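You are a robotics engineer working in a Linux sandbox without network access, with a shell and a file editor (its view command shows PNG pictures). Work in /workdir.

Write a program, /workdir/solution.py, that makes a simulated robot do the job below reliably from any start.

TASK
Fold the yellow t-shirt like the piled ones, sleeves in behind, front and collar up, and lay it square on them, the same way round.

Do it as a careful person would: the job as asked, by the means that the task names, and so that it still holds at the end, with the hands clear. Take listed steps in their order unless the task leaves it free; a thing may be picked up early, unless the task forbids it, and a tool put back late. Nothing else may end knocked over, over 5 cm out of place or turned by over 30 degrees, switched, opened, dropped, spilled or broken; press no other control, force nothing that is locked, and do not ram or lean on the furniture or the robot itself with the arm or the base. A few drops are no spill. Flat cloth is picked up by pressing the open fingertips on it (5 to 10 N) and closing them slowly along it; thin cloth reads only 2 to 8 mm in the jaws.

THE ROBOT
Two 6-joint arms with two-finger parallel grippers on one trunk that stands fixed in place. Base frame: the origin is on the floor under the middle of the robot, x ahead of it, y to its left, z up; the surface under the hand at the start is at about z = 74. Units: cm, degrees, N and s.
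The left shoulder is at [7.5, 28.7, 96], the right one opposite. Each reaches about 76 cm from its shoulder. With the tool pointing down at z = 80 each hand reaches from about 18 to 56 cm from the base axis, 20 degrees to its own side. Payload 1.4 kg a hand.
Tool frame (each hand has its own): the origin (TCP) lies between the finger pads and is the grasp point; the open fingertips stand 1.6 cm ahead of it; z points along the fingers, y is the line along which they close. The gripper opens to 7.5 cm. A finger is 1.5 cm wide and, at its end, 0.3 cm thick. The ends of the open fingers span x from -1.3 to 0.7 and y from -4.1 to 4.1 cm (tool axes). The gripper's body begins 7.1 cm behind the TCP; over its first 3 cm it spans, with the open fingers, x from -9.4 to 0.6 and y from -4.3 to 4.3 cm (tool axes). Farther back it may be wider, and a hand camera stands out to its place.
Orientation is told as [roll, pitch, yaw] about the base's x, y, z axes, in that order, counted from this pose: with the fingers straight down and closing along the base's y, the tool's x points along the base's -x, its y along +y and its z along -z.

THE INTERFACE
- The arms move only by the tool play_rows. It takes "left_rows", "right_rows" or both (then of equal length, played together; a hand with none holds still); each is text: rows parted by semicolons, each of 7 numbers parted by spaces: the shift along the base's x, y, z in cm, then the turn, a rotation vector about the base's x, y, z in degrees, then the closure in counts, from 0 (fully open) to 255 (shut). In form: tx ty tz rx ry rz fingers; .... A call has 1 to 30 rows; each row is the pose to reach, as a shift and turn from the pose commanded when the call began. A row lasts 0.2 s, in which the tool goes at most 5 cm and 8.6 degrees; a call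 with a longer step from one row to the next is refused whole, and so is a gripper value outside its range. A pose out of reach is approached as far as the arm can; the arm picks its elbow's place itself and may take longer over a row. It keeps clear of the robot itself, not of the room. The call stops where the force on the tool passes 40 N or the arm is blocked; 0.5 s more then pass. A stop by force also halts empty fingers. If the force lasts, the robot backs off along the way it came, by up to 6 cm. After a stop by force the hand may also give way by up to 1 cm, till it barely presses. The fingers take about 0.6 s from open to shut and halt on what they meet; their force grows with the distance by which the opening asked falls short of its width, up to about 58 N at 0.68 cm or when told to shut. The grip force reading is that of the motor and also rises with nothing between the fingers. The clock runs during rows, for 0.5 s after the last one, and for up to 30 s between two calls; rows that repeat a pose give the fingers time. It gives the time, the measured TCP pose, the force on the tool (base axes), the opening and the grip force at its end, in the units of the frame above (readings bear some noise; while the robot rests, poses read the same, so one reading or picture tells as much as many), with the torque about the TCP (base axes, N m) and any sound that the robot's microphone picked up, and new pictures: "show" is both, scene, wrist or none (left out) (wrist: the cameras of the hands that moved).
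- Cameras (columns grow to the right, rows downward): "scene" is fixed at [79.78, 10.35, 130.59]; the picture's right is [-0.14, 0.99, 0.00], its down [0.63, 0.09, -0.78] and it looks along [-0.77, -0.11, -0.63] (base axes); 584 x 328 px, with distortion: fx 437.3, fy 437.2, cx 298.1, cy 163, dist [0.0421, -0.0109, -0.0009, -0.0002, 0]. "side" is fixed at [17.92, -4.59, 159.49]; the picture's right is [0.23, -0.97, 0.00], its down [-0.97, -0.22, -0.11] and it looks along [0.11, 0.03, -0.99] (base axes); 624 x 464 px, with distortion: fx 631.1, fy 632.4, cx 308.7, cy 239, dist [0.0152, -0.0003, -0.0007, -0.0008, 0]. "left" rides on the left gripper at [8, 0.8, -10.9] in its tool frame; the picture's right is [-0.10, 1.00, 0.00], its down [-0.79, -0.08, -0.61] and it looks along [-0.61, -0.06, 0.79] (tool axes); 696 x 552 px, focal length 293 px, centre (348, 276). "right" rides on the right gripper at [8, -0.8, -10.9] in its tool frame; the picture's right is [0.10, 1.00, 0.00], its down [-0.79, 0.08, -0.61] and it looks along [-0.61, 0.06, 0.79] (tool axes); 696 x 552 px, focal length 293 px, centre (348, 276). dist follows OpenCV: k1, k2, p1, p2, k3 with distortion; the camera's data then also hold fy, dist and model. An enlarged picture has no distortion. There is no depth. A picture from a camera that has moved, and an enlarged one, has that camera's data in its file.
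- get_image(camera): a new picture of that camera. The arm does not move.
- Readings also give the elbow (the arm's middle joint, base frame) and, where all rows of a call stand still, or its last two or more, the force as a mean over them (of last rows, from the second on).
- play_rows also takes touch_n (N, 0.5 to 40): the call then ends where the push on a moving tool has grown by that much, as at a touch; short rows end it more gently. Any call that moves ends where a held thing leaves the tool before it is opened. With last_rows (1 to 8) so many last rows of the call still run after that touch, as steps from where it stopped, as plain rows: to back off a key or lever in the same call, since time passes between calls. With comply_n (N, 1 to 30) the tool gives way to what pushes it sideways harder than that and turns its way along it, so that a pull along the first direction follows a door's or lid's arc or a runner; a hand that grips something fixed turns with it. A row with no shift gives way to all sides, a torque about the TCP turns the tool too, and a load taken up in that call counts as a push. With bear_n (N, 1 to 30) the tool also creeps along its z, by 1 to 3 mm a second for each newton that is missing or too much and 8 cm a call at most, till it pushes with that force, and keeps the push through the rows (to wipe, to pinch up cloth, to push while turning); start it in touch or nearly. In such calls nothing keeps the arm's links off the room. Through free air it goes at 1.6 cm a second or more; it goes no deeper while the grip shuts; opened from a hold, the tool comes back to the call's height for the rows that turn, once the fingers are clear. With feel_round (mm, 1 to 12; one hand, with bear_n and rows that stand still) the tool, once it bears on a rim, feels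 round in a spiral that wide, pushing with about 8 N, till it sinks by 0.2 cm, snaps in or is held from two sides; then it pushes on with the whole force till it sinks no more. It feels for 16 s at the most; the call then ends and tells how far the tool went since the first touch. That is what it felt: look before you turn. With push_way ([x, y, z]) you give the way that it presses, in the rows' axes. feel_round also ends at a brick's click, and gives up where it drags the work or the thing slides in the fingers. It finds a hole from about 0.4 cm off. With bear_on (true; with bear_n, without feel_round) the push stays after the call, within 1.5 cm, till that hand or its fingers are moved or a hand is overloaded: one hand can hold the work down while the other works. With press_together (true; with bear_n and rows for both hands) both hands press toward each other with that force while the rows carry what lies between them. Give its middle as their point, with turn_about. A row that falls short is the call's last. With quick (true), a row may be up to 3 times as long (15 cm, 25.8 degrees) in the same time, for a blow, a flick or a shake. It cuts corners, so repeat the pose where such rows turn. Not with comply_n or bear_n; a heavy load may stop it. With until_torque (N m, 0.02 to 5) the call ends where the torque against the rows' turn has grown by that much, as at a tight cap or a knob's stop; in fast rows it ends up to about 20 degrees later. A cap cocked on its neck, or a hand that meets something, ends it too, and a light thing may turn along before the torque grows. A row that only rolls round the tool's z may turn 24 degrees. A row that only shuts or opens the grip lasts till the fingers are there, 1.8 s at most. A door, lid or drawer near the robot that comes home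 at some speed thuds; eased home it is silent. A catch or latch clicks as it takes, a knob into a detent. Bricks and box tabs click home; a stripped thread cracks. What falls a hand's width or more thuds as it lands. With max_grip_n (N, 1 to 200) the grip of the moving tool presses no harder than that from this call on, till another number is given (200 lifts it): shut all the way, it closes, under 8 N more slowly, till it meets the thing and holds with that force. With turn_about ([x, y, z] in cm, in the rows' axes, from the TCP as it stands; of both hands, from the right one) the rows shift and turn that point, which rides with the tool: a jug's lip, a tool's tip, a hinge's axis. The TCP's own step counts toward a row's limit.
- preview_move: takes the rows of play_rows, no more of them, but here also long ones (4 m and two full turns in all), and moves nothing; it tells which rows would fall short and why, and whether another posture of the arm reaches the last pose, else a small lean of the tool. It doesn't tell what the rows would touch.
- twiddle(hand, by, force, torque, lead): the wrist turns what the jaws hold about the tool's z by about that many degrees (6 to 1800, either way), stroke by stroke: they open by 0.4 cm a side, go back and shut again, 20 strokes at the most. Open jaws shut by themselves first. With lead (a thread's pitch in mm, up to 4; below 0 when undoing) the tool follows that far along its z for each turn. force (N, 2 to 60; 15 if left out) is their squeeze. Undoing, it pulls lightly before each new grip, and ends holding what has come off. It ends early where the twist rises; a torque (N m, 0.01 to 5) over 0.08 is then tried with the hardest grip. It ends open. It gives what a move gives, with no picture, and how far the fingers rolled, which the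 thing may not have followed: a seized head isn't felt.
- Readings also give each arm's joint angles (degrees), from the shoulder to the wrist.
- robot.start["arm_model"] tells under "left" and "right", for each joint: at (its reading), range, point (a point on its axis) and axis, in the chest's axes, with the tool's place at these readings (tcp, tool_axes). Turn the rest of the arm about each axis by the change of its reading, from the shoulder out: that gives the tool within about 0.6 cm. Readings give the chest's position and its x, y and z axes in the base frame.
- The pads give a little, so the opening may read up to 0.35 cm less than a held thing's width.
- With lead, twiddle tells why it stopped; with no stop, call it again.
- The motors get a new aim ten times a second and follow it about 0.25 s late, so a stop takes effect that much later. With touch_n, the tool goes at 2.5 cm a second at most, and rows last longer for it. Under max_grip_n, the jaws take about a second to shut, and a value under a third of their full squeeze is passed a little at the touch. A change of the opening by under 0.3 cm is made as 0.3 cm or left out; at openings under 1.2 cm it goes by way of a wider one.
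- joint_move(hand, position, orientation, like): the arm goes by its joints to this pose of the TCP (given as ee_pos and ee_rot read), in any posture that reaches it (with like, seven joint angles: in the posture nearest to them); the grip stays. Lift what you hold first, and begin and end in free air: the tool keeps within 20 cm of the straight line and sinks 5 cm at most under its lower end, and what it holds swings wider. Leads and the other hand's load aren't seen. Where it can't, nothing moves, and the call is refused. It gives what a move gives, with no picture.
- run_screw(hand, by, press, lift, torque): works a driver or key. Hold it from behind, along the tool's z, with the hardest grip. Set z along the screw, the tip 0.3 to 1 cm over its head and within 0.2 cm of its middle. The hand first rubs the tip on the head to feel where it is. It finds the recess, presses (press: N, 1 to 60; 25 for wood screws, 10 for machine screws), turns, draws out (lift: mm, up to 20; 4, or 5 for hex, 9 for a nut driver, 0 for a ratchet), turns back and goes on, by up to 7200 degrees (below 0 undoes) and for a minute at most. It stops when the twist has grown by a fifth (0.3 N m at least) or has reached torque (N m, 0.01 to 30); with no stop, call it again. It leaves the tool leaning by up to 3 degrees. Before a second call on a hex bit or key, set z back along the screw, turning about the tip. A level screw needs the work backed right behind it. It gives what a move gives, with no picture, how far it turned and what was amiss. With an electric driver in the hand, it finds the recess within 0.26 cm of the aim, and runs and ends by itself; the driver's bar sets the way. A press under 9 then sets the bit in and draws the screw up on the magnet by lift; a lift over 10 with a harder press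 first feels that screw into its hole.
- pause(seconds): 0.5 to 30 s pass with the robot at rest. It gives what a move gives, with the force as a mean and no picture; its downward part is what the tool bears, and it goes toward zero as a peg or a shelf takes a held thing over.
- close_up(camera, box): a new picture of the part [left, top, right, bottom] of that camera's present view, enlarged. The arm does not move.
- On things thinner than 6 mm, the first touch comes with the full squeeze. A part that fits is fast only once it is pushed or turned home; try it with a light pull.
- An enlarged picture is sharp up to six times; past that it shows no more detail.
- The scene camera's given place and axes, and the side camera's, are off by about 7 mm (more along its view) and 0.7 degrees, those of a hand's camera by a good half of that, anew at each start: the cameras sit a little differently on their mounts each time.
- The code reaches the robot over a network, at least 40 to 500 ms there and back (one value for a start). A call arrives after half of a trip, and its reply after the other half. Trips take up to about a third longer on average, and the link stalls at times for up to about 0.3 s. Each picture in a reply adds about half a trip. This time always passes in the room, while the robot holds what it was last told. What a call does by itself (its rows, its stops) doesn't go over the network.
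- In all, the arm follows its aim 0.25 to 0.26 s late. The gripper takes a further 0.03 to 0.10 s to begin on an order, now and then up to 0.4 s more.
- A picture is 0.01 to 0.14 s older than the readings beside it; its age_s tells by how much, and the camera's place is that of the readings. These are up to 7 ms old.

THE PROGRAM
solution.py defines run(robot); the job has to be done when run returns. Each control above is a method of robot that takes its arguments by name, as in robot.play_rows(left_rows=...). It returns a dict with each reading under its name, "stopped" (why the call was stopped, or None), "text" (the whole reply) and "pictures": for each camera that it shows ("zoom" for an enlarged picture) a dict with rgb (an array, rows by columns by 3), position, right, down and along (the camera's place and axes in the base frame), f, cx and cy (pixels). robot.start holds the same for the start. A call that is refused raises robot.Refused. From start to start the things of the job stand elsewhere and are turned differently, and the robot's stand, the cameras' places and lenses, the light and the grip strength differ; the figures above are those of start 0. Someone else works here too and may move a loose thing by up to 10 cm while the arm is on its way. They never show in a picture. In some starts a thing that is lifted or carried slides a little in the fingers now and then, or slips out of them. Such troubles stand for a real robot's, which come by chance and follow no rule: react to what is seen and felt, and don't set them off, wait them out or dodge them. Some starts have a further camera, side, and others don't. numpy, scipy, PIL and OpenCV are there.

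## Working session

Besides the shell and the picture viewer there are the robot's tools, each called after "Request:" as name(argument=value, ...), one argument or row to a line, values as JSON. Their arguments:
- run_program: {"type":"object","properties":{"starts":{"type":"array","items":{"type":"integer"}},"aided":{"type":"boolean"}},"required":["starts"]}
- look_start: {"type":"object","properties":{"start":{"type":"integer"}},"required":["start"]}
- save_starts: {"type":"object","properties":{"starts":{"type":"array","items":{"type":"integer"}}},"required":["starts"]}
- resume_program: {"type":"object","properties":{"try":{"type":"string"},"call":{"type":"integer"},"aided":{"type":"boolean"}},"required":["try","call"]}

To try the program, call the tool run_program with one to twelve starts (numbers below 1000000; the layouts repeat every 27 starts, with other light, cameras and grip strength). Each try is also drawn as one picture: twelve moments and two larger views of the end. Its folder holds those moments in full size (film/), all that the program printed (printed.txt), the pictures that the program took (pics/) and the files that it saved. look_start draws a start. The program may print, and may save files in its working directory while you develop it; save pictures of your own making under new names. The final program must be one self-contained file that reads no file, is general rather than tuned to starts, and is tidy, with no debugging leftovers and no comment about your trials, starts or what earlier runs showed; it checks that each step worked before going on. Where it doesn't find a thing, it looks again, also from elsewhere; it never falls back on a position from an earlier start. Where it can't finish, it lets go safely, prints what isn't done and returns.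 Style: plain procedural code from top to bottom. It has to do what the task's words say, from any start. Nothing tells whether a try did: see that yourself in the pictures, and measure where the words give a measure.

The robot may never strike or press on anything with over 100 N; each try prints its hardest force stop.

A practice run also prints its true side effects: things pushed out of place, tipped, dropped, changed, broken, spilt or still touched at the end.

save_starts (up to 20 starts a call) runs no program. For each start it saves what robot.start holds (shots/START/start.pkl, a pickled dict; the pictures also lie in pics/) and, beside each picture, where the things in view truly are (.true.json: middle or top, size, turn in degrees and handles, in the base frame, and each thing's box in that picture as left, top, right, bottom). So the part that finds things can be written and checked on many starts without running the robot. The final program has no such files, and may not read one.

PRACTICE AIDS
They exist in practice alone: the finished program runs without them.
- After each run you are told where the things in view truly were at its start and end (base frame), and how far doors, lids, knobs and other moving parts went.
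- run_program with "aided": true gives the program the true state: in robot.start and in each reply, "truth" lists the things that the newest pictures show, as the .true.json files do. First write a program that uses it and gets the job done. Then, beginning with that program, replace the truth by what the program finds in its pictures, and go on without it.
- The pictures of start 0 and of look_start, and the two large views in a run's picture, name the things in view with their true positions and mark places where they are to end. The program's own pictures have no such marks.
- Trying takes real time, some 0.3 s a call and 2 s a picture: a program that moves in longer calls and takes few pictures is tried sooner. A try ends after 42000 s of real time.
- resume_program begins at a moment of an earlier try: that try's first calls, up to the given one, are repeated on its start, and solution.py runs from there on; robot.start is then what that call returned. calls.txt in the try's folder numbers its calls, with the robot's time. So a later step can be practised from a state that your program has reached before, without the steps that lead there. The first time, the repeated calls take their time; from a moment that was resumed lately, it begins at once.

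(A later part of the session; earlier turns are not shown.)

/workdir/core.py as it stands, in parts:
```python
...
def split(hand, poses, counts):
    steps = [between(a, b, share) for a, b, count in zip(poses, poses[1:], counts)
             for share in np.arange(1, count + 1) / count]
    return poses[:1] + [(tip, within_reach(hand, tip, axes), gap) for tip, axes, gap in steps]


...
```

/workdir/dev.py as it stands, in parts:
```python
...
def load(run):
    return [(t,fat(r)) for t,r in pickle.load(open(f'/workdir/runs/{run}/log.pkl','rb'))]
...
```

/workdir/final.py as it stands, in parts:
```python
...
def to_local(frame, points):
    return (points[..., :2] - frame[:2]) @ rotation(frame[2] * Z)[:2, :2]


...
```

```bash
cd /workdir; cat > skw.py <<'E'
import sys,glob,re,ast,pickle,numpy as np,final as F
np.set_printoptions(precision=1,suppress=True,linewidth=220,formatter={'float':lambda x:f'{x:5.1f}'})
rows=[]
for n in sys.argv[1:]:
    for d in sorted(glob.glob(f'runs/{int(n):03d}_start*')):
        L=pickle.load(open(d+'/log.pkl','rb')); s=int(d.split('start')[1])
        T=[r['truth'] for t,r in L if t=='after3' and r.get('truth')]
        g=lambda nm:next((x for tt in T[::-1] for x in tt if nm in x['name']),None)
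        Y,B=g('yellow'),g('blue')
        if not(Y and B): continue
        f=np.r_[B['centre'][:2],B['yaw']+90]; C=F.to_local(f,np.array(Y['corners'])); O=F.to_local(f,np.array(Y['own_corners'])); N=F.to_local(f,np.array(Y['neck']))
        bl,br,fr,fl=[C[np.argmax(C@w)] for w in((-1,1),(-1,-1),(1,-1),(1,1))]
        rows.append((s%27,n,f"{n}:{s%27:2d} back {np.r_[bl,br]} front {np.r_[fl,fr]} skew {bl[0]-br[0]:5.1f} hem {O[:2].mean(0)} hemskew {O[0,0]-O[1,0]:5.1f} neck {N} hem-neck {O[:2,1].mean()-N[1]:5.1f}"))
for r in sorted(rows): print(r[2])
E
python3 skw.py 30 31 32 34
```

```text
32: 1 back [ -6.9   8.6  -8.1  -5.3] front [ 10.4   8.5   8.6  -9.4] skew   1.2 hem [  6.8   0.0] hemskew   0.7 neck [ 10.7   0.9] hem-neck  -0.8
32: 2 back [ -7.8   7.7  -8.6  -6.8] front [  8.7   9.7   8.8  -9.2] skew   0.8 hem [  7.1   0.7] hemskew  -1.2 neck [  9.9   0.4] hem-neck   0.3
32: 3 back [ -7.5   7.1  -7.4  -7.8] front [  9.9   8.2  11.1  -8.7] skew  -0.1 hem [  6.1   1.4] hemskew  -0.7 neck [ 10.7  -0.3] hem-neck   1.7
30: 4 back [ -9.0   8.2  -9.5  -6.5] front [  7.5   9.7   7.8  -8.0] skew   0.5 hem [  6.0   0.4] hemskew  -2.1 neck [  8.5   0.5] hem-neck  -0.1
31: 4 back [ -9.7   8.4  -9.1  -7.9] front [  7.3  10.2   8.4  -6.9] skew  -0.6 hem [  5.8   0.4] hemskew  -0.3 neck [  8.4   2.0] hem-neck  -1.7
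34: 4 back [ -9.8   7.5  -9.9  -7.3] front [  7.8   9.4   7.2  -9.1] skew   0.0 hem [  5.2   2.0] hemskew  -1.4 neck [  8.5   0.8] hem-neck   1.2
30: 6 back [ -9.4   6.9  -9.1  -6.4] front [  8.9   9.3   9.7  -7.8] skew  -0.3 hem [  5.5  -0.5] hemskew  -1.5 neck [ 10.0   0.8] hem-neck  -1.3
31: 6 back [-10.3   5.7  -8.7  -7.1] front [  8.5   8.8  10.4  -6.2] skew  -1.7 hem [  5.3   3.2] hemskew  -0.8 neck [  9.9   0.3] hem-neck   3.0
32: 6 back [ -9.1   7.6  -9.2  -6.6] front [  8.6   8.9   9.8  -6.7] skew   0.1 hem [  4.5  -0.3] hemskew  -0.5 neck [  9.7   0.4] hem-neck  -0.7
34: 6 back [ -8.8   7.4  -8.4  -7.1] front [  8.6   9.5   9.8  -7.4] skew  -0.4 hem [  5.5  -0.3] hemskew  -1.6 neck [ 10.0   0.1] hem-neck  -0.5
32: 7 back [ -9.7   7.5  -9.4  -7.2] front [  5.9  11.3   9.0  -7.7] skew  -0.3 hem [  5.2   1.4] hemskew  -0.3 neck [  9.0   0.6] hem-neck   0.7
34: 7 back [ -8.4   7.8  -8.8  -7.2] front [  6.6  10.6   8.4  -8.5] skew   0.4 hem [  6.9  -0.2] hemskew   0.7 neck [  8.8   0.6] hem-neck  -0.7
30: 8 back [ -7.0   7.4  -7.5  -7.1] front [ 10.6   8.0   9.5 -10.2] skew   0.5 hem [  7.2  -0.7] hemskew  -1.1 neck [ 10.4  -1.7] hem-neck   0.9
31: 8 back [ -8.1   7.3  -7.8  -7.2] front [  9.5   8.1   9.2  -8.9] skew  -0.3 hem [  7.1  -1.5] hemskew  -1.8 neck [  9.7  -1.3] hem-neck  -0.2
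34: 9 back [ -9.2   7.6 -10.0  -6.4] front [  8.8   8.2   8.8  -8.3] skew   0.8 hem [  2.6   0.5] hemskew  -1.1 neck [  9.6   0.2] hem-neck   0.3
30:10 back [ -8.3   8.4 -10.1  -6.8] front [  8.7   9.4   6.9 -10.6] skew   1.8 hem [  6.9  -0.8] hemskew   1.5 neck [  8.4   0.0] hem-neck  -0.9
31:10 back [ -6.6   9.4  -9.2  -6.2] front [  8.1  11.4   6.8 -10.5] skew   2.6 hem [  6.9  -3.7] hemskew  -1.4 neck [  9.6  -2.1] hem-neck  -1.6
32:10 back [ -7.2   8.5  -9.1  -7.0] front [  7.7  10.2   8.9  -9.2] skew   1.9 hem [  5.6   0.5] hemskew  -0.9 neck [  9.5  -0.0] hem-neck   0.5
32:10 back [ -7.2   9.5  -9.3  -5.6] front [  7.8  10.4   7.6  -9.8] skew   2.1 hem [  7.4   0.3] hemskew  -1.5 neck [  8.9   0.3] hem-neck   0.0
32:10 back [ -7.7   9.0  -9.5  -6.4] front [  7.5  11.2   8.2  -9.2] skew   1.8 hem [  6.4  -1.9] hemskew   0.9 neck [  9.1   0.2] hem-neck  -2.1
34:10 back [ -7.2   7.7 -10.1  -5.1] front [  9.1   8.4   7.1  -9.7] skew   3.0 hem [  6.1  -4.0] hemskew   3.5 neck [  9.5   0.4] hem-neck  -4.3
30:11 back [ -8.7   6.4  -8.1  -7.0] front [  8.2   7.2   7.8  -9.7] skew  -0.6 hem [  7.8  -0.6] hemskew   0.4 neck [  8.5  -1.3] hem-neck   0.6
31:11 back [ -9.1   7.0  -7.8  -6.8] front [  8.6   8.9   8.9  -7.3] skew  -1.2 hem [  6.6  -0.1] hemskew  -1.9 neck [  7.8   0.9] hem-neck  -1.0
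32:12 back [ -9.0   6.7  -8.6  -6.5] front [  8.1   8.3   8.1  -9.4] skew  -0.3 hem [  7.1  -0.3] hemskew  -2.4 neck [  9.3  -1.2] hem-neck   0.9
30:13 back [ -6.9   6.8  -7.3  -7.4] front [ 10.9   7.0   9.7  -9.8] skew   0.4 hem [  7.3   1.6] hemskew  -2.4 neck [ 10.5  -1.5] hem-neck   3.2
31:13 back [ -7.8   7.2  -8.2  -7.2] front [ 10.8   7.0   9.9  -9.1] skew   0.4 hem [  6.8  -0.8] hemskew  -1.1 neck [ 10.4  -0.5] hem-neck  -0.3
34:13 back [ -7.1   7.7  -7.8  -6.5] front [ 10.4   7.9   9.1  -9.8] skew   0.7 hem [  8.1  -0.1] hemskew  -0.2 neck [ 10.4  -1.7] hem-neck   1.5
30:14 back [ -9.6   7.3  -9.1  -7.2] front [  8.1   9.1   9.0  -8.1] skew  -0.5 hem [  6.3  -0.8] hemskew   0.0 neck [  9.2   0.6] hem-neck  -1.4
31:15 back [ -8.5   7.3  -8.0  -6.9] front [  8.6   7.7   9.3  -8.1] skew  -0.5 hem [  7.4   1.1] hemskew  -2.7 neck [  9.3  -0.6] hem-neck   1.7
31:16 back [ -8.0   7.4  -8.2  -7.7] front [ 10.0   8.2  10.3  -7.6] skew   0.2 hem [  3.8   0.0] hemskew  -1.0 neck [ 10.5  -0.3] hem-neck   0.3
34:16 back [ -7.1   8.7  -8.5  -7.8] front [ 10.4   8.7   9.5  -9.2] skew   1.3 hem [  5.2  -0.2] hemskew  -0.3 neck [ 10.4   0.1] hem-neck  -0.2
30:17 back [ -8.6   7.6  -9.3  -5.6] front [  8.9   8.3   8.9  -8.4] skew   0.7 hem [  4.9  -1.1] hemskew  -1.4 neck [  9.4   0.1] hem-neck  -1.2
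30:19 back [ -7.6   7.6  -7.9  -8.4] front [  9.3   8.7   9.1  -9.3] skew   0.4 hem [  6.7  -1.5] hemskew  -2.5 neck [  9.8  -0.7] hem-neck  -0.8
31:19 back [ -8.1   6.5  -8.3  -8.1] front [  9.2   7.4   8.9  -9.5] skew   0.2 hem [  6.1  -1.8] hemskew   0.4 neck [  9.8  -1.1] hem-neck  -0.7
32:19 back [ -8.6   7.4  -8.9  -7.4] front [  8.8   8.8   8.5  -9.3] skew   0.3 hem [  5.7  -0.7] hemskew  -0.5 neck [  9.8  -0.7] hem-neck  -0.0
34:19 back [ -6.7  10.2  -8.9  -5.7] front [  8.7  10.2   8.0  -8.7] skew   2.2 hem [  7.1  -0.2] hemskew  -0.1 neck [ 10.2   0.8] hem-neck  -1.0
30:20 back [ -9.5   8.1  -8.1  -7.8] front [  7.3   9.8   9.0  -6.8] skew  -1.4 hem [  7.1   2.4] hemskew   0.3 neck [  8.7   1.3] hem-neck   1.2
31:20 back [ -9.1   7.8  -9.6  -7.2] front [  8.1   8.7   8.2  -7.3] skew   0.5 hem [  5.9   0.8] hemskew   2.2 neck [  8.6   0.0] hem-neck   0.8
32:20 back [ -8.7   8.4  -9.0  -8.4] front [  8.5   9.3   9.1  -7.8] skew   0.3 hem [  5.3  -0.6] hemskew   2.5 neck [  9.6   0.7] hem-neck  -1.3
30:21 back [ -5.5  10.7  -8.2  -4.8] front [ 10.7  10.2  10.0  -6.6] skew   2.6 hem [  9.8   0.6] hemskew   0.8 neck [ 10.5   0.7] hem-neck  -0.1
31:21 back [ -8.6   7.5  -8.8  -7.9] front [  7.7  10.1   8.6  -7.7] skew   0.3 hem [  5.9  -0.2] hemskew   0.7 neck [  9.1  -0.5] hem-neck   0.2
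34:21 back [ -8.5  10.5  -9.2  -5.1] front [  8.4  11.3   8.5  -4.8] skew   0.7 hem [  6.3   2.7] hemskew   0.9 neck [  9.7   2.4] hem-neck   0.2
30:23 back [ -7.3   8.0  -8.9  -6.0] front [  8.4   8.7   7.9  -9.1] skew   1.6 hem [  6.5  -0.6] hemskew  -1.9 neck [  9.7  -1.6] hem-neck   1.0
34:23 back [ -8.3   8.3  -8.9  -7.5] front [  7.8  10.2   7.6  -8.8] skew   0.6 hem [  6.4  -0.7] hemskew   1.8 neck [  8.7   0.2] hem-neck  -0.9
31:24 back [ -8.3   7.9  -8.4  -6.2] front [  8.4   9.4   9.1  -8.1] skew   0.1 hem [  5.8  -1.0] hemskew  -0.3 neck [  9.6  -0.6] hem-neck  -0.4
32:25 back [ -8.9   7.8  -9.3  -6.7] front [  7.9   9.5   8.0  -9.7] skew   0.4 hem [  6.7  -0.0] hemskew  -3.0 neck [  9.1  -1.1] hem-neck   1.1
34:25 back [ -9.8   7.9  -8.5  -8.1] front [  8.3   8.9   8.3  -8.0] skew  -1.3 hem [  6.1  -0.2] hemskew  -1.2 neck [  8.8  -0.3] hem-neck   0.1
```

```bash
cd /workdir && wc -l final.py && sed -n 1,330p final.py
```

```text
1130 final.py
"""Folds the yellow t-shirt and lays it on the pile.

Each side is pinched along its fold line, lifted and laid down under the body. The strip is then lifted by its
middle, so that it hangs in half, and is laid on the pile collar first. A pile that the left hand can't reach over is
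slid nearer for that, and slid back afterwards.

Lengths are in cm and angles in degrees. A frame is (x, y, heading); places in it are (along, across).
A pose is (fingertip place, tool axes, opening).
"""
import cv2
import numpy as np
from scipy import ndimage
from scipy.optimize import least_squares
from scipy.spatial.transform import Rotation

HANDS = ("left", "right")
SIDE = {"left": 1, "right": -1}
X, Y, Z = np.eye(3)

# The robot.
DOWN = np.diag([-1.0, 1.0, -1.0])
TIP = np.array([0.0, 0.0, 1.6])
OPEN = 7.5
SHOULDER = {hand: np.array([6.0, 30.0 * SIDE[hand], 96.0]) for hand in HANDS}
PLATFORM = np.array([[-20, -42, 60], [17.6, 42, 85]])
HAND_BALLS = np.array([[-6.5, 2.5, -10], [-6.5, -2.5, -10], [-2, 2.5, -10], [-2, -2.5, -10], [4, 0, -11],
                       [8.3, 0, -11.5], [0, 0, -4]])
BALL_RADII = np.array([4, 4, 5, 4.5, 4.5, 4.5, 5.5, 4.5, 4, 3.5, 3.5, 3.5, 3.5, 1.5, 2.7, 2.5])
# Usual size of an arm's errors: six joints, shifts in tool and base axes, the camera's turn and shift.
ERROR_SPREAD = np.array([0.5, 1, 1, 2, 2, 3] + [0.5] * 3 + [0.6] * 3 + [0.4] * 3 + [0.35] * 3)
FIRM = 1e3
DRAW_LAG = 1.6

# The things: heights, and clockwise outlines about the middle of the flat shirt's hem and of a piled shirt.
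TABLE = 74.0
CLOTH = TABLE + 0.25
PILE_RIM = TABLE + 3.3
PILE_TOP = TABLE + 4.0
HALF_SHIRT = np.array([(0, 15.1), (23.3, 15.1), (22, 18.9), (30, 23.8), (30.8, 23.1), (35.3, 14.5), (38.9, 6.8),
                       (40.1, 5.1), (39.1, 3)])
SHIRT = np.vstack([HALF_SHIRT, (38.7, 0), HALF_SHIRT[::-1] * [1, -1]])
PILE = np.array([(-9.8, 0), (-9.2, 6.3), (-7.8, 7.7), (-2.1, 7.6), (5.9, 8.2), (7.3, 6.7), (7.9, 5), (8.9, 4.1),
                 (8.2, -0.4), (8.9, -4.8), (7.9, -5.9), (7.3, -7.5), (6.4, -8.6), (-8.2, -8.4), (-9.1, -7.5)])
PILE_MISS = 0.7
PILE_SIDE = 9.0
PILE_RADIUS = 6.1
PUSH_ROLL = 25.0
UNFOLDED = 30.0
DARK = 40
LOOKOUTS = ((30, 0), (44, 0), (34, -20), (34, 20))

# The side folds: by side, how far from the middle the first and the second hand pinch, how far they lift inward and
# up, and the least and most by which the shirt is drawn along as it is laid down.
FOLD_LINE = {-1: (8.25, 8.8), 1: (9.0, 9.25)}
FOLD_LIFT = {-1: (14.3, 15.9), 1: (17.0, 14.3)}
FOLD_DRAG = {-1: (6, 13), 1: (2.5, 2.5)}
SIDE_GRIPS = (2.8, 34.0)
SIDE_GAP = 4.0
# From close above, an outline shows this much too far out; an arm's error grows by this factor as it bears down.
OUTLINE_SWELL = 0.4
STRAY_GROWTH = 1.5

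# The half fold: where it is pinched, how it is held, and where it is laid on the pile.
HALF_LINE = 18.9
HALF_SKEW = -2.0
HALF_GRIP = 5.0
HALF_MARGIN = 2.8
HALF_GAP = 7.2
HANG = 17.6
TUCK = 28.0
STRETCH = 0.7
HOLD_SLACK = (0.8, 0.3)
LAID_GRIP = -7.4

# How far the hands can work, and how far the pile may be left from its place.
EASY_REACH = 71.0
FULL_REACH = 73.0
NEAREST_GRIP = 23.0
FARTHEST_GRIP = 62.5
MOST_DRAWN = 3.7

state = {}


class Trouble(Exception):
    pass


def must(done, trouble):
    if not done:
        raise Trouble(trouble)


# ---------------------------------------------------------------- geometry

def rotation(vector):
    return Rotation.from_rotvec(vector, degrees=True).as_matrix()


def turn_between(axes, other):
    return Rotation.from_matrix(other @ axes.T).as_rotvec(degrees=True)


def angle_between(axes, other):
    return np.linalg.norm(turn_between(axes, other))


def unit(vector):
    return vector / np.sqrt(vector @ vector)


def cross(a, b):
    return np.array([a[1] * b[2] - a[2] * b[1], a[2] * b[0] - a[0] * b[2], a[0] * b[1] - a[1] * b[0]])


def tool_axes(yaw=0.0, roll=0.0, pitch=0.0):
    """Axes of a tool whose pinched ridge heads along yaw, rolled about the ridge and pitched along it."""
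    return Rotation.from_euler("ZXY", [yaw, roll, pitch], degrees=True).as_matrix() @ DOWN


def to_local(frame, points):
    return (points[..., :2] - frame[:2]) @ rotation(frame[2] * Z)[:2, :2]


def to_base(frame, along, across, z=TABLE):
    return np.array([frame[0], frame[1], z]) + rotation(frame[2] * Z) @ [along, across, 0]


def outside_by(points, polygon):
    """Signed distance of points from a polygon."""
    sides = np.roll(polygon, -1, 0) - polygon
    rel = points[:, None] - polygon
    share = np.clip((rel * sides).sum(2) / (sides ** 2).sum(1), 0, 1)
    distance = np.linalg.norm(rel - share[..., None] * sides, axis=2).min(1)
    spans = (rel[..., 1] > 0) != (rel[..., 1] > sides[:, 1])
    right = (sides[:, 0] * rel[..., 1] - sides[:, 1] * rel[..., 0]) * sides[:, 1] > 0
    return np.where((spans & right).sum(1) % 2, -distance, distance)


# ---------------------------------------------------------------- arm model

def linkage(hand, position, axes):
    """Joint points, joint axes and the room to the joints' stops (about degrees) at a TCP pose."""
    base = SHOULDER[hand]
    wrist = position - 16.7 * axes[:, 2] - 4.32 * axes[:, 0]
    out = unit((wrist - base) * [1, 1, 0])
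    normal = cross(Z, out)
    link = unit(axes[:, 2] - normal * (axes[:, 2] @ normal))
    swing = cross(normal, link)
    shoulder, knuckle = base + 2 * out, wrist - 7.37 * link
    span = np.linalg.norm(knuckle - shoulder)
    rise = np.arctan2((knuckle - shoulder) @ Z, (knuckle - shoulder) @ out)
    rise += np.arccos(np.clip((span ** 2 + 26.4 ** 2 - 25.22 ** 2) / (2 * span * 26.4), -1, 1))
    elbow = shoulder + 26.4 * (np.cos(rise) * out + np.sin(rise) * Z)
    fore = knuckle - elbow
    bend = np.degrees(np.arctan2(cross(fore, link) @ normal, fore @ link)) - 13.76
    lean = np.degrees(np.arcsin(axes[:, 2] @ normal))
    roll = np.degrees(np.arctan2(axes[:, 0] @ cross(axes[:, 2], swing), axes[:, 0] @ swing))
    room = np.array([79 - abs(bend), 88 - abs(lean), 118 - abs(roll), 6 * (51.6 - span)])
    return (np.array([base, shoulder, elbow, knuckle, wrist, wrist]),
            np.array([Z, normal, normal, normal, swing, axes[:, 2]]), room)


def error_terms(hand, position, axes):
    """How the errors of an arm shift and turn its tool at a read pose."""
    points, joint_axes, _ = linkage(hand, position, axes)
    return np.c_[np.radians(cross(joint_axes.T, (position - points).T)), axes, np.eye(3)], joint_axes.T


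def pose_error(terms, errors):
    return terms[0] @ errors[:12], rotation(terms[1] @ errors[:6])


def read_pose(reply, hand):
    turned = Rotation.from_euler("xyz", reply[hand + "_ee_rot"], degrees=True)
    return np.array(reply[hand + "_ee_pos"], float), turned.as_matrix() @ DOWN


def tip_pose(hand, position, axes):
    """True fingertip place and tool axes for a read TCP pose."""
    shift, twist = pose_error(error_terms(hand, position, axes), state["errors"][hand])
    return position + shift + twist @ axes @ TIP, twist @ axes


def tcp_pose(hand, tip, axes):
    """TCP pose to command so that the fingertips truly come to a place."""
    position, read = tip - axes @ TIP, axes
    for _ in range(2):
        shift, twist = pose_error(error_terms(hand, position, read), state["errors"][hand])
        position, read = tip - axes @ TIP - shift, twist.T @ axes
    return position, read


def joint_room(hand, tip, axes):
    return linkage(hand, *tcp_pose(hand, tip, axes))[2]


def balls(hand, tip, axes):
    """Centres of the balls that enclose an arm with its hand and camera."""
    position = tip - axes @ TIP
    (_, shoulder, elbow, knuckle, wrist, _), joint_axes, _ = linkage(hand, position, axes)
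    return np.vstack([shoulder + np.outer([1 / 3, 2 / 3, 1], elbow - shoulder),
                      elbow + np.outer([0.25, 0.5, 0.75, 1], knuckle - elbow),
                      wrist, wrist - 6.5 * joint_axes[4], position + HAND_BALLS @ axes.T])


def arm_clearance(left, right):
    return (np.linalg.norm(left[:, None] - right, axis=2) - BALL_RADII[:, None] - BALL_RADII).min(1)


def room_clearance(centres):
    """Clearance of an arm's outer balls from the table and from the robot's own platform."""
    beside = np.maximum(np.maximum(PLATFORM[0] - centres, centres - PLATFORM[1]), 0)
    inside = np.where(beside.any(1), 0, PLATFORM[1, 0] - centres[:, 0])
    return (np.minimum(np.linalg.norm(beside, axis=1) - inside, centres[:, 2] - TABLE) - BALL_RADII)[3:]


def pile_clearance(centres, pile):
    """Clearance of an arm's outer balls from the pile."""
    beside = np.c_[outside_by(to_local(pile, centres), PILE), centres[:, 2] - PILE_TOP]
    return (np.linalg.norm(np.maximum(beside, 0), axis=1) - BALL_RADII)[3:]


def postures(wishes, firmness, slack=np.zeros((3, 2)), pile=None):
    """Tip places and tool angles near the wished ones that the arms reach, clear of each other, the room and a pile.

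    wishes: hand -> (tip, [yaw, roll, pitch]); firmness: hand -> cost of a degree off each angle;
    slack: as columns, two shifts that all tips may readily make together. Also gives the remaining strain.
    """
    def unpack(guess):
        return {hand: (tip + slack @ guess[:2], angles + offsets / np.array(firmness[hand]))
                for (hand, (tip, angles)), offsets in zip(wishes.items(), guess[2:].reshape(-1, 3))}

    def strains(guess):
        parts, centres = [], []
        for hand, (tip, angles) in unpack(guess).items():
            axes = tool_axes(*angles)
            centres.append(balls(hand, tip, axes))
            parts += [6 - joint_room(hand, tip, axes), 4 * (1.2 - room_clearance(centres[-1]))]
            if pile is not None:
                parts.append(4 * (2.4 - pile_clearance(centres[-1], pile)))
        if len(centres) == 2:
            parts.append(1.5 * (4.6 - arm_clearance(*centres)))
        return np.r_[guess, np.logaddexp(0, np.concatenate(parts) - 1)]

    fit = least_squares(strains, np.zeros(2 + 3 * len(wishes)), max_nfev=40, ftol=1e-3)
    return unpack(fit.x), np.sqrt(2 * fit.cost)


def posed(plan, gap):
    return {hand: (tip, tool_axes(*angles), gap) for hand, (tip, angles) in plan.items()}


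def shifted(pose, shift, gap=None):
    return pose[0] + shift, pose[1], pose[2] if gap is None else gap


# ---------------------------------------------------------------- motion

def aimed_pose(hand):
    """The pose that a hand was last sent to."""
    return (*tip_pose(hand, *state["aim"][hand]), state["gap"][hand])


def reached_tip(hand):
    return tip_pose(hand, *read_pose(state["reply"], hand))[0]


def thickness(hand):
    return state["reply"][hand + "_finger_gap"]


def send(paths, **options):
    """Plays one row for each pose of the hands' paths; tells whether all rows ran."""
    rows, ends = {}, {}
    for hand, poses in paths.items():
        origin, origin_axes = state["aim"][hand]
        lines = []
        for tip, axes, gap in poses:
            position, read = ends[hand] = tcp_pose(hand, tip, axes)
            step = np.r_[position - origin, turn_between(origin_axes, read)]
            lines.append(" ".join(f"{value:.3f}" for value in step) + f" {round(255 * (1 - gap / OPEN))}")
        rows[hand + "_rows"] = ";".join(lines)
    state["reply"] = reply = state["robot"].play_rows(**rows, **options)
    state["gap"].update({hand: poses[-1][2] for hand, poses in paths.items()})
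    state["stopped"] = bool(reply["stopped"])
    whole = not state["stopped"] and "out of reach" not in reply["text"]
    if not whole:
        settle(0.5)
        ends = {hand: read_pose(state["reply"], hand) for hand in paths}
    state["aim"].update(ends)
    return whole


def settle(seconds=1.5):
    """Lets the arms' swing die away, which their readings don't show."""
    state["reply"] = reply = state["robot"].pause(seconds=seconds)
    if reply["stopped"]:
        state["aim"] = {hand: read_pose(reply, hand) for hand in HANDS}


def within_reach(hand, tip, axes):
    """The tool axes, turned as little as it takes for the arm to reach a place."""
    def lacks(twist):
        return np.r_[0.05 * twist, np.maximum(3.5 - joint_room(hand, tip, rotation(twist) @ axes), 0)]

    if not lacks(np.zeros(3)).any():
        return axes
    return rotation(least_squares(lacks, np.zeros(3), x_scale=5, max_nfev=15, ftol=1e-3).x) @ axes


def at_ease(hand, pose):
    """A pose in free air, drawn in toward the shoulder if the arm would be so straight that it reads false forces."""
    lack = max(14 - joint_room(hand, *pose[:2])[3], 0) / 6
    return shifted(pose, lack * unit((SHOULDER[hand] - pose[0]) * [1, 1, 0]))


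def between(a, b, share):
    return a[0] + share * (b[0] - a[0]), rotation(share * turn_between(a[1], b[1])) @ a[1], a[2] + share * (b[2] - a[2])


def spans(routes, length, angle):
    """For each leg of the routes, how many steps of a length or angle the busier hand needs."""
    return np.max([[max(np.linalg.norm(b[0] - a[0]) / length, angle_between(a[1], b[1]) / angle, 0.003)
                    for a, b in zip(poses, poses[1:])] for poses in routes.values()], 0)


def detailed(routes):
    """Routes from where the hands are, in short steps that the arms can reach."""
    routes = {hand: [aimed_pose(hand)] + poses for hand, poses in routes.items()}
```

```bash
cd /workdir && sed -n 330,740p final.py
```

```text
    routes = {hand: [aimed_pose(hand)] + poses for hand, poses in routes.items()}
    counts = spans(routes, 5, 15).astype(int) + 1
    for hand, poses in routes.items():
        steps = [between(a, b, share) for a, b, count in zip(poses, poses[1:], counts)
                 for share in np.arange(1, count + 1) / count]
        routes[hand] = poses[:1] + [(tip, within_reach(hand, tip, axes), gap) for tip, axes, gap in steps]
    return routes


def eased(routes, speed):
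    """Paths, a pose for each row, that take the hands along their routes in step, gently at both ends."""
    routes = detailed(routes)
    marks = np.r_[0, np.cumsum(spans(routes, speed, 7.5))]
    count = int(np.ceil(marks[-1] + 1.8))
    pace = np.minimum(np.minimum(np.arange(count) + 1, count - np.arange(count)) / 2.7, 1)
    places = np.interp(np.cumsum(pace) / pace.sum() * marks[-1], marks, np.arange(len(marks)))
    legs = np.minimum(places.astype(int), len(marks) - 2)
    return {hand: [between(poses[leg], poses[leg + 1], place - leg) for leg, place in zip(legs, places)]
            for hand, poses in routes.items()}


def move(routes, speed=4.2, attempts=3):
    """Moves the hands through their poses at a speed in cm a row; tells whether they got to the end."""
    paths = eased(routes, speed)
    count = len(next(iter(paths.values())))
    most = 30 if min(state["gap"].values()) > 0 else 8
    for rows in np.array_split(np.arange(count), -(-count // most)):
        if send({hand: poses[rows[0]:rows[-1] + 1] for hand, poses in paths.items()}):
            continue
        off = np.sum([[np.linalg.norm(tip - reached_tip(hand)) + angle_between(axes, aimed_pose(hand)[1]) / 8
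                       for tip, axes, _ in poses] for hand, poses in paths.items()], 0)
        if off[-1] < 2:
            return True
        rest = min(rows[off[rows].argmin()] + 3, count - 1)
        return (attempts > 1 and not state["stopped"]
                and move({hand: poses[rest:] for hand, poses in paths.items()}, speed, attempts - 1))
    return True


def least_clearance(routes):
    routes = detailed(routes)
    count = max(map(len, routes.values()))
    left, right = ([balls(hand, *pose[:2]) for pose in routes.get(hand, [aimed_pose(hand)] * count)] for hand in HANDS)
    return min(arm_clearance(*pair).min() for pair in zip(left, right))


def travel(goals):
    """Takes empty hands to their poses, by way of their own sides where they would come close."""
    goals, options = {hand: at_ease(hand, goal) for hand, goal in goals.items()}, []
    for outward in (0, 10, 20):
        routes = {hand: [shifted(pose, outward * SIDE[hand] * Y * np.clip((22 - SIDE[hand] * pose[0][1]) / 20, 0, 1))
                         for pose in (aimed_pose(hand), goal)] + [goal] for hand, goal in goals.items()}
        options.append((least_clearance(routes) - 0.03 * outward, routes))
        if options[-1][0] > 4:
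            break
    return move(max(options, key=lambda option: option[0])[1])


def park_left():
    travel({"left": (np.array([34, 18, 97.0]), tool_axes(-60), OPEN)})


def side_by_side(x, y, spread, z, yaw=0.0):
    """Mirrored poses of the two open hands."""
    return {hand: (np.array([x, y + SIDE[hand] * spread, z]), tool_axes(SIDE[hand] * yaw), OPEN) for hand in HANDS}


# ---------------------------------------------------------------- pictures

def camera(view, errors):
    """True place and axes (right, down, along) of the camera of a view."""
    picture = view["picture"]
    shift, twist = pose_error(view["terms"], errors)
    arm = picture["position"] - view["position"] + view["axes"] @ errors[15:18]
    return (view["position"] + shift + twist @ arm,
            twist @ rotation(view["axes"] @ errors[12:15]) @ np.c_[picture["right"], picture["down"], picture["along"]])


def on_plane(view, pixels, z, errors=None):
    picture = view["picture"]
    place, axes = camera(view, state["errors"][view["hand"]] if errors is None else errors)
    rays = np.c_[(pixels - [picture["cx"], picture["cy"]]) / picture["f"], np.ones(len(pixels))] @ axes.T
    return place + rays * ((z - place[2]) / np.minimum(rays[:, 2], -0.05))[:, None]


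def colours(rgb):
    """Log red/green and green/blue ratios against the grey of the picture, and brightness."""
    smooth = cv2.GaussianBlur(rgb.astype(np.float32), (0, 0), 0.8) + 4
    logs = np.log(smooth)
    red, yellow, light = logs[..., 0] - logs[..., 1], logs[..., 1] - logs[..., 2], smooth.max(2)
    grey = (abs(red - 0.08) < 0.25) & (abs(yellow - 0.08) < 0.28) & (light > 70)
    if grey.sum() < 500:
        return red - 0.08, yellow - 0.1, light
    return red - np.median(red[grey]), yellow - np.median(yellow[grey]), light


def blobs(view, mask, keep):
    """The parts of a mask that lie on the table and pass a test."""
    labels, count = ndimage.label(cv2.morphologyEx(mask.astype(np.uint8), cv2.MORPH_OPEN, np.ones((3, 3), np.uint8)))
    found = np.zeros(mask.shape, bool)
    for number in np.flatnonzero(np.bincount(labels.ravel(), minlength=count + 1)[1:] > 60) + 1:
        blob = labels == number
        x, y, _ = on_plane(view, np.argwhere(blob).mean(0)[None, ::-1], TABLE + 1)[0]
        if 8 < x < 80 and abs(y) < 75 and keep(blob):
            found |= blob
    return found


def rim(mask, light, least):
    """Outline pixels of a mask, without those at the picture's border, at something darker or in deep shadow."""
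    mask = ndimage.binary_fill_holes(mask)
    contours, _ = cv2.findContours(mask.astype(np.uint8), cv2.RETR_EXTERNAL, cv2.CHAIN_APPROX_NONE)
    if not contours:
        return np.zeros((0, 2))
    pixels = np.vstack([contour[:, 0] for contour in contours])
    slope = np.stack(np.gradient(cv2.GaussianBlur(mask.astype(np.float32), (0, 0), 2))[::-1], -1)
    outward = -slope[pixels[:, 1], pixels[:, 0]]
    outward /= np.linalg.norm(outward, axis=1)[:, None] + 1e-9
    inner, outer = (ndimage.map_coordinates(light, (pixels + reach * outward).T[::-1], order=1, mode="nearest")
                    for reach in (-4, 5))
    framed = ((pixels > 4) & (pixels < np.array(mask.shape[::-1]) - 5)).all(1)
    return (pixels + 0.5 * outward)[framed & (outer > least * inner) & (outer > DARK + 5)]


def make_view(reply, hand, picture):
    """A hand camera's picture with the inner and the outline pixels of the yellow shirt and of the pile's top."""
    position, axes = read_pose(reply, hand)
    red, yellow, light = colours(picture["rgb"])
    view = {"hand": hand, "picture": picture, "position": position, "axes": axes, "light": light,
            "terms": error_terms(hand, position, axes)}

    def is_yellow(blob):
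        strength = np.median(yellow[blob])
        return strength > 0.55 and np.median(red[blob]) < 0.4 * strength

    shirt = blobs(view, (yellow > 0.38) & (red < 0.62 * yellow) & (red > -0.05), is_yellow)
    blue = (red < -0.22) & (yellow < 0.0) & (light > DARK)
    pile = blobs(view, blue, lambda blob: blob.sum() > 400)
    covered = ndimage.maximum_filter(shirt, 11)
    view["shirt"] = np.argwhere(shirt[::3, ::3])[:, ::-1] * 3.0, rim(shirt, light + 255 * blue, 0.72)
    view["pile"] = np.argwhere(pile[::3, ::3])[:, ::-1] * 3.0, rim(pile, light * ~(covered & ~pile), 0.45)
    return view


def look(hands=HANDS):
    settle()
    return [make_view(state["reply"], hand, state["robot"].get_image(camera=hand)["pictures"][hand]) for hand in hands]


def shows(views, thing):
    return sum(len(view[thing][1]) for view in views) > 150


def points_of(views, thing, z):
    """Inner and outline points of a thing that lies at a height."""
    return [np.vstack([on_plane(view, view[thing][part], z) for view in views]) for part in (0, 1)]


def thinned(items, count):
    return items[np.linspace(0, len(items) - 1, min(count, len(items))).astype(int)]


def fit_outline(polygon, inner, edge, headings):
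    """Frame that lays a polygon over the inner and outline points of a thing, and how far most of these miss it."""
    inner, edge = thinned(inner, 150), thinned(edge, 200)

    def misses(frame):
        return np.r_[outside_by(to_local(frame, edge), polygon),
                     np.maximum(outside_by(to_local(frame, inner), polygon), 0)]

    moments = cv2.moments(polygon.astype(np.float32))
    middle = moments["m10"] / moments["m00"] * X
    fits = [least_squares(misses, np.r_[(np.median(inner, 0) - rotation(heading * Z) @ middle)[:2], heading],
                          loss="soft_l1", f_scale=0.3, max_nfev=20, x_scale=[1, 1, 3]) for heading in headings]
    best = min(fits, key=lambda fit: fit.cost)
    return np.r_[best.x[:2], (best.x[2] + 180) % 360 - 180], np.percentile(abs(best.fun[:len(edge)]), 85)


# ---------------------------------------------------------------- calibration

def tip_pixels(view, errors):
    """Where the two open fingertips should show in a view."""
    picture = view["picture"]
    shift, twist = pose_error(view["terms"], errors)
    tips = view["position"] + shift + np.array([[0.65, -3.95, 1.6], [0.65, 3.95, 1.6]]) @ (twist @ view["axes"]).T
    place, axes = camera(view, errors)
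    local = (tips - place) @ axes
    return local[:, :2] / local[:, 2:] * picture["f"] + [picture["cx"], picture["cy"]]


def seen_tip_pixels(views):
    """Where the two open fingertips show in the views of one hand."""
    light = np.max([view["light"] for view in views], 0)
    pixels = []
    for column, row in tip_pixels(views[0], np.zeros(18)).round().astype(int):
        patch = light[row - 30:row + 50, column - 35:column + 35]
        labels, _ = ndimage.label(patch < (np.percentile(patch, 8) + np.percentile(patch, 70)) / 2)
        rows, columns = np.nonzero(labels == np.bincount(labels[-1], labels[-1] > 0).argmax())
        pixels.append([columns[rows <= rows.min() + 2].mean() + column - 35, rows.min() + row - 30.5])
    return np.array(pixels)


def calibrate(views, frame):
    """Fits both arms' errors and the flat shirt's place and size to its outline; gives its frame if all views agree."""
    samples = []
    for view in views:
        inner, edge = (pixels[outside_by(to_local(frame, on_plane(view, pixels, CLOTH)), SHIRT) < 12]
                       for pixels in view["shirt"])
        if len(edge) > 200:
            samples.append((view, thinned(edge, 60), thinned(inner, 25)))
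    own = {hand: [view for view, _, _ in samples if view["hand"] == hand] for hand in HANDS}
    if min(map(len, own.values())) < 2:
        return None
    tips = {hand: seen_tip_pixels(own[hand]) for hand in HANDS}

    def unpack(guess):
        return SHIRT * (1 + 0.02 * guess[3:5]), dict(zip(HANDS, guess[5:].reshape(2, 18) * ERROR_SPREAD))

    def outline_misses(guess):
        outline, errors = unpack(guess)
        for view, edge, inner in samples:
            points = on_plane(view, np.vstack([edge, inner]), CLOTH, errors[view["hand"]])
            miss = outside_by(to_local(guess[:3], points), outline)
            yield miss[:len(edge)], np.maximum(miss[len(edge):], 0)

    def misses(guess, loose):
        errors = unpack(guess)[1]
        seen = np.concatenate([np.concatenate(pair) for pair in outline_misses(guess)]) / loose
        off = np.ravel([tip_pixels(own[hand][0], errors[hand]) - tips[hand] for hand in HANDS])
        shifts = np.ravel([view["terms"][0] @ errors[view["hand"]][:12] for view, _, _ in samples])
        return np.r_[seen / (1 + 4 * seen ** 2) ** 0.25, off / (1 + off ** 2 / 4) ** 0.25, shifts / 0.9, guess[3:]]

    guess = np.r_[frame, np.zeros(38)]
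    for loose in (4.0, 1.2, 0.35):
        guess = least_squares(misses, guess, args=(loose,), max_nfev=25, ftol=1e-4).x
    agreeing = [view for (view, _, _), (edge, _) in zip(samples, outline_misses(guess)) if np.median(abs(edge)) < 0.35]
    if len(agreeing) < len(samples):
        return calibrate(agreeing, guess[:3]) if len(agreeing) == len(samples) - 1 > 5 else None
    state["outline"], state["errors"] = unpack(guess)
    return guess[:3]


# ---------------------------------------------------------------- finding things

def shirt_views(frame):
    """Views of the shirt from both of its sides."""
    x, y, _ = to_base(frame, 20, 0)
    travel(side_by_side(min(x, 44), y, 16, 94, -76))
    return look()


def survey():
    """Finds the flat shirt and calibrates the arms on it; gives its frame and the views taken."""
    for lookout in (None,) + LOOKOUTS:
        if lookout:
            travel(side_by_side(*lookout, 12, 99.5))
        views = look()
        if not shows(views, "shirt"):
            continue
        frame, _ = fit_outline(SHIRT, *points_of(views, "shirt", CLOTH), (-40, 0, 40))
        x, y, _ = to_base(frame, 20, 0)
        for poses in (side_by_side(28, y, 12, 99.5), side_by_side(x - 4, y, 14, 88.5, -40)):
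            travel(poses)
            views += look()
        views += shirt_views(frame)
        frame = calibrate(views, fit_outline(SHIRT, *points_of(views, "shirt", CLOTH), range(0, 360, 45))[0])
        if frame is not None:
            return frame, views
    raise Trouble("the yellow t-shirt wasn't found lying flat, so it is not folded")


def folded_outline(edges):
    """The shirt's outline with what lies beyond its two long edges (side -> distance) folded under."""
    outline = state["outline"]
    points = np.vstack([np.linspace(a, b, 20, endpoint=False) for a, b in zip(outline, np.roll(outline, -1, 0))])
    points = points[(points[:, 1] <= edges[1]) & (points[:, 1] >= -edges[-1])]
    return cv2.approxPolyDP(points.astype(np.float32), 0.15, True)[:, 0].astype(float)


def near_half(view, part, frame):
    """Inner or outline points on the camera's side of the shirt; a raised fold looks too wide from behind."""
    points = on_plane(view, view["shirt"][part], CLOTH + 0.3)
    return points[np.sign(to_local(frame, view["picture"]["position"])[1]) * to_local(frame, points)[:, 1] > -4]


def fit_shirt(views, frame, edges):
    """The shirt's frame, its long edges near the expected ones, and how far it differs from such a shape."""
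    frame, _ = fit_outline(folded_outline(edges), *points_of(views, "shirt", CLOTH + 0.3), [frame[2]])
    inner, edge = (np.vstack([near_half(view, part, frame) for view in views]) for part in (0, 1))
    seen = dict(edges)
    for _ in range(2):
        frame, miss = fit_outline(folded_outline(seen), inner, edge, [frame[2]])
        along, across = to_local(frame, edge).T
        for side, line in edges.items():
            beside = side * across[(along > 4) & (along < 33) & (side * across > 0)]
            if line < UNFOLDED and len(beside):
                seen[side] = np.clip(np.median(beside), line - 2.5, line + 2.5)
    return frame, seen, miss


def locate(frame, *shapes):
    """Looks at the shirt and fits each of the expected pairs of long edges to it."""
    views = shirt_views(frame)
    for lookout in LOOKOUTS:
        if shows(views, "shirt"):
            return [fit_shirt(views, frame, edges) for edges in shapes]
        travel(side_by_side(*lookout, 12, 99.5))
        views = look()
    raise Trouble("the yellow t-shirt was lost from view and is not on the pile")


def still_there(frame, edges, hand):
    """Whether the part of the shirt under a hand lies where it was last seen."""
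    view, = look([hand])
    outlines = [on_plane(view, view["shirt"][1], CLOTH + height) for height in (0, 0.6, 1.2)]
    near = np.linalg.norm(outlines[0] - view["picture"]["position"], axis=1) < 32
    if near.sum() < 50:
        return False
    misses = [abs(outside_by(to_local(frame, points[near]), folded_outline(edges))) for points in outlines]
    return np.percentile(np.min(misses, 0), 80) < 2.5


def pile_views(pile):
    """Two views from the right hand over the pile, with the pile clear of the fingers."""
    views = []
    for yaw in (-65, 15):
        angles = np.array([yaw, 0, 0])
        for _ in range(2):
            tip = to_base(pile, 0, 0, PILE_TOP) + tool_axes(*angles) @ [1.5, 0, -22]
            tip[0] = max(tip[0], 32)
            tip, angles = postures({"right": (tip, angles)}, {"right": [0.05, 0.1, 0.1]})[0]["right"]
        travel({"right": (tip, tool_axes(*angles), OPEN)})
        views += look(["right"])
    return views


def fit_pile(views, headings=range(0, 360, 45)):
    return fit_outline(PILE, *points_of(views, "pile", PILE_RIM), headings)


def sight_pile(views):
    """The pile's frame, heading toward the collars, if the views show it, and how far its outline misses."""
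    return fit_pile(views) if shows(views, "pile") else (None, np.inf)


def find_pile(pile):
    """The pile's frame from close views, once they fit well and confirm the way that it was thought to lie."""
    for lookout in LOOKOUTS:
        for _ in range(2):
            if pile is not None:
                heading = pile[2]
                pile, miss = sight_pile(pile_views(pile))
                if miss < PILE_MISS and abs(pile[2] - heading) < 35:
                    return pile
        travel(side_by_side(*lookout, 12, 99.5))
        pile, _ = sight_pile(look())
    raise Trouble("the pile wasn't found, so the t-shirt is not on it")


def find_top(pile):
    """The frame, near a given one, of whichever shirt lies uppermost on the pile."""
    views = pile_views(pile)
    tops = [points_of(views, thing, z) for thing, z in (("shirt", PILE_TOP + 1), ("pile", PILE_RIM))
            if shows(views, thing)]
    must(tops, "the pile was lost from view and may be out of its place")
    inner, edge = max(tops, key=lambda top: (outside_by(to_local(pile, top[0]), PILE) < 0).sum())
    return fit_outline(PILE, inner, edge, [pile[2]])[0]


# ---------------------------------------------------------------- handling cloth

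def press(hands, gaps, force, **options):
    """Takes the fingers through some openings while they bear on the cloth."""
    paths = {hand: [shifted(aimed_pose(hand), 0, gap) for gap in gaps] for hand in hands}
    if not send(paths, bear_n=force, push_way=[0, 0, -1], **options):
        return False
    for hand in hands:
        position, read = state["aim"][hand]
        state["aim"][hand] = np.r_[position[:2], read_pose(state["reply"], hand)[0][2] - 0.5], read
    return True


def bear_down(plan, gap, force):
    """Sets the fingertips on the cloth at their planned places and presses them on it."""
    must(move({hand: [shifted(pose, 0.4 * Z)] for hand, pose in posed(plan, gap).items()}, 2.5),
         "a hand didn't get down to the cloth, so the job is left undone")
    for _ in range(3):
        heights = {hand: reached_tip(hand)[2] for hand in plan}
        press(list(plan), [gap] * 4, force)
        if all(state["reply"][hand + "_force"][2] > 7 or heights[hand] - reached_tip(hand)[2] < 0.15 for hand in plan):
            break


def draw(tips, shift):
    """Presses the fingertips on a thing at these places and draws it along the table."""
    wishes = {hand: (tip, np.zeros(3)) for hand, tip in tips.items()}
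    plan, _ = postures(wishes, {hand: [0.05, 0.3, 0.1] for hand in tips})
    poses = posed(plan, 3)
    travel({hand: shifted(pose, 6 * Z) for hand, pose in poses.items()})
    bear_down(plan, 3, 7)
    way = shift + DRAW_LAG * unit(shift)
    send({hand: [shifted(aimed_pose(hand), share * way) for share in np.r_[1:10, 9] / 9] for hand in tips},
         bear_n=7, push_way=[0, 0, -1])
    move({hand: [(reached_tip(hand) + up * Z, *poses[hand][1:]) for up in (2, 10)] for hand in tips})


def pinch(grips, hands, gap, wanted):
    """Presses the open fingertips on the cloth and shuts them along it, anew farther in if they hold too little."""
    plan = grips["pinch"]
    middle = (plan["left"][0] + plan["right"][0]) / 2
    for force, enough in ((7.5, wanted), (8.7, 0.5 * wanted), (10, 0.12)):
```

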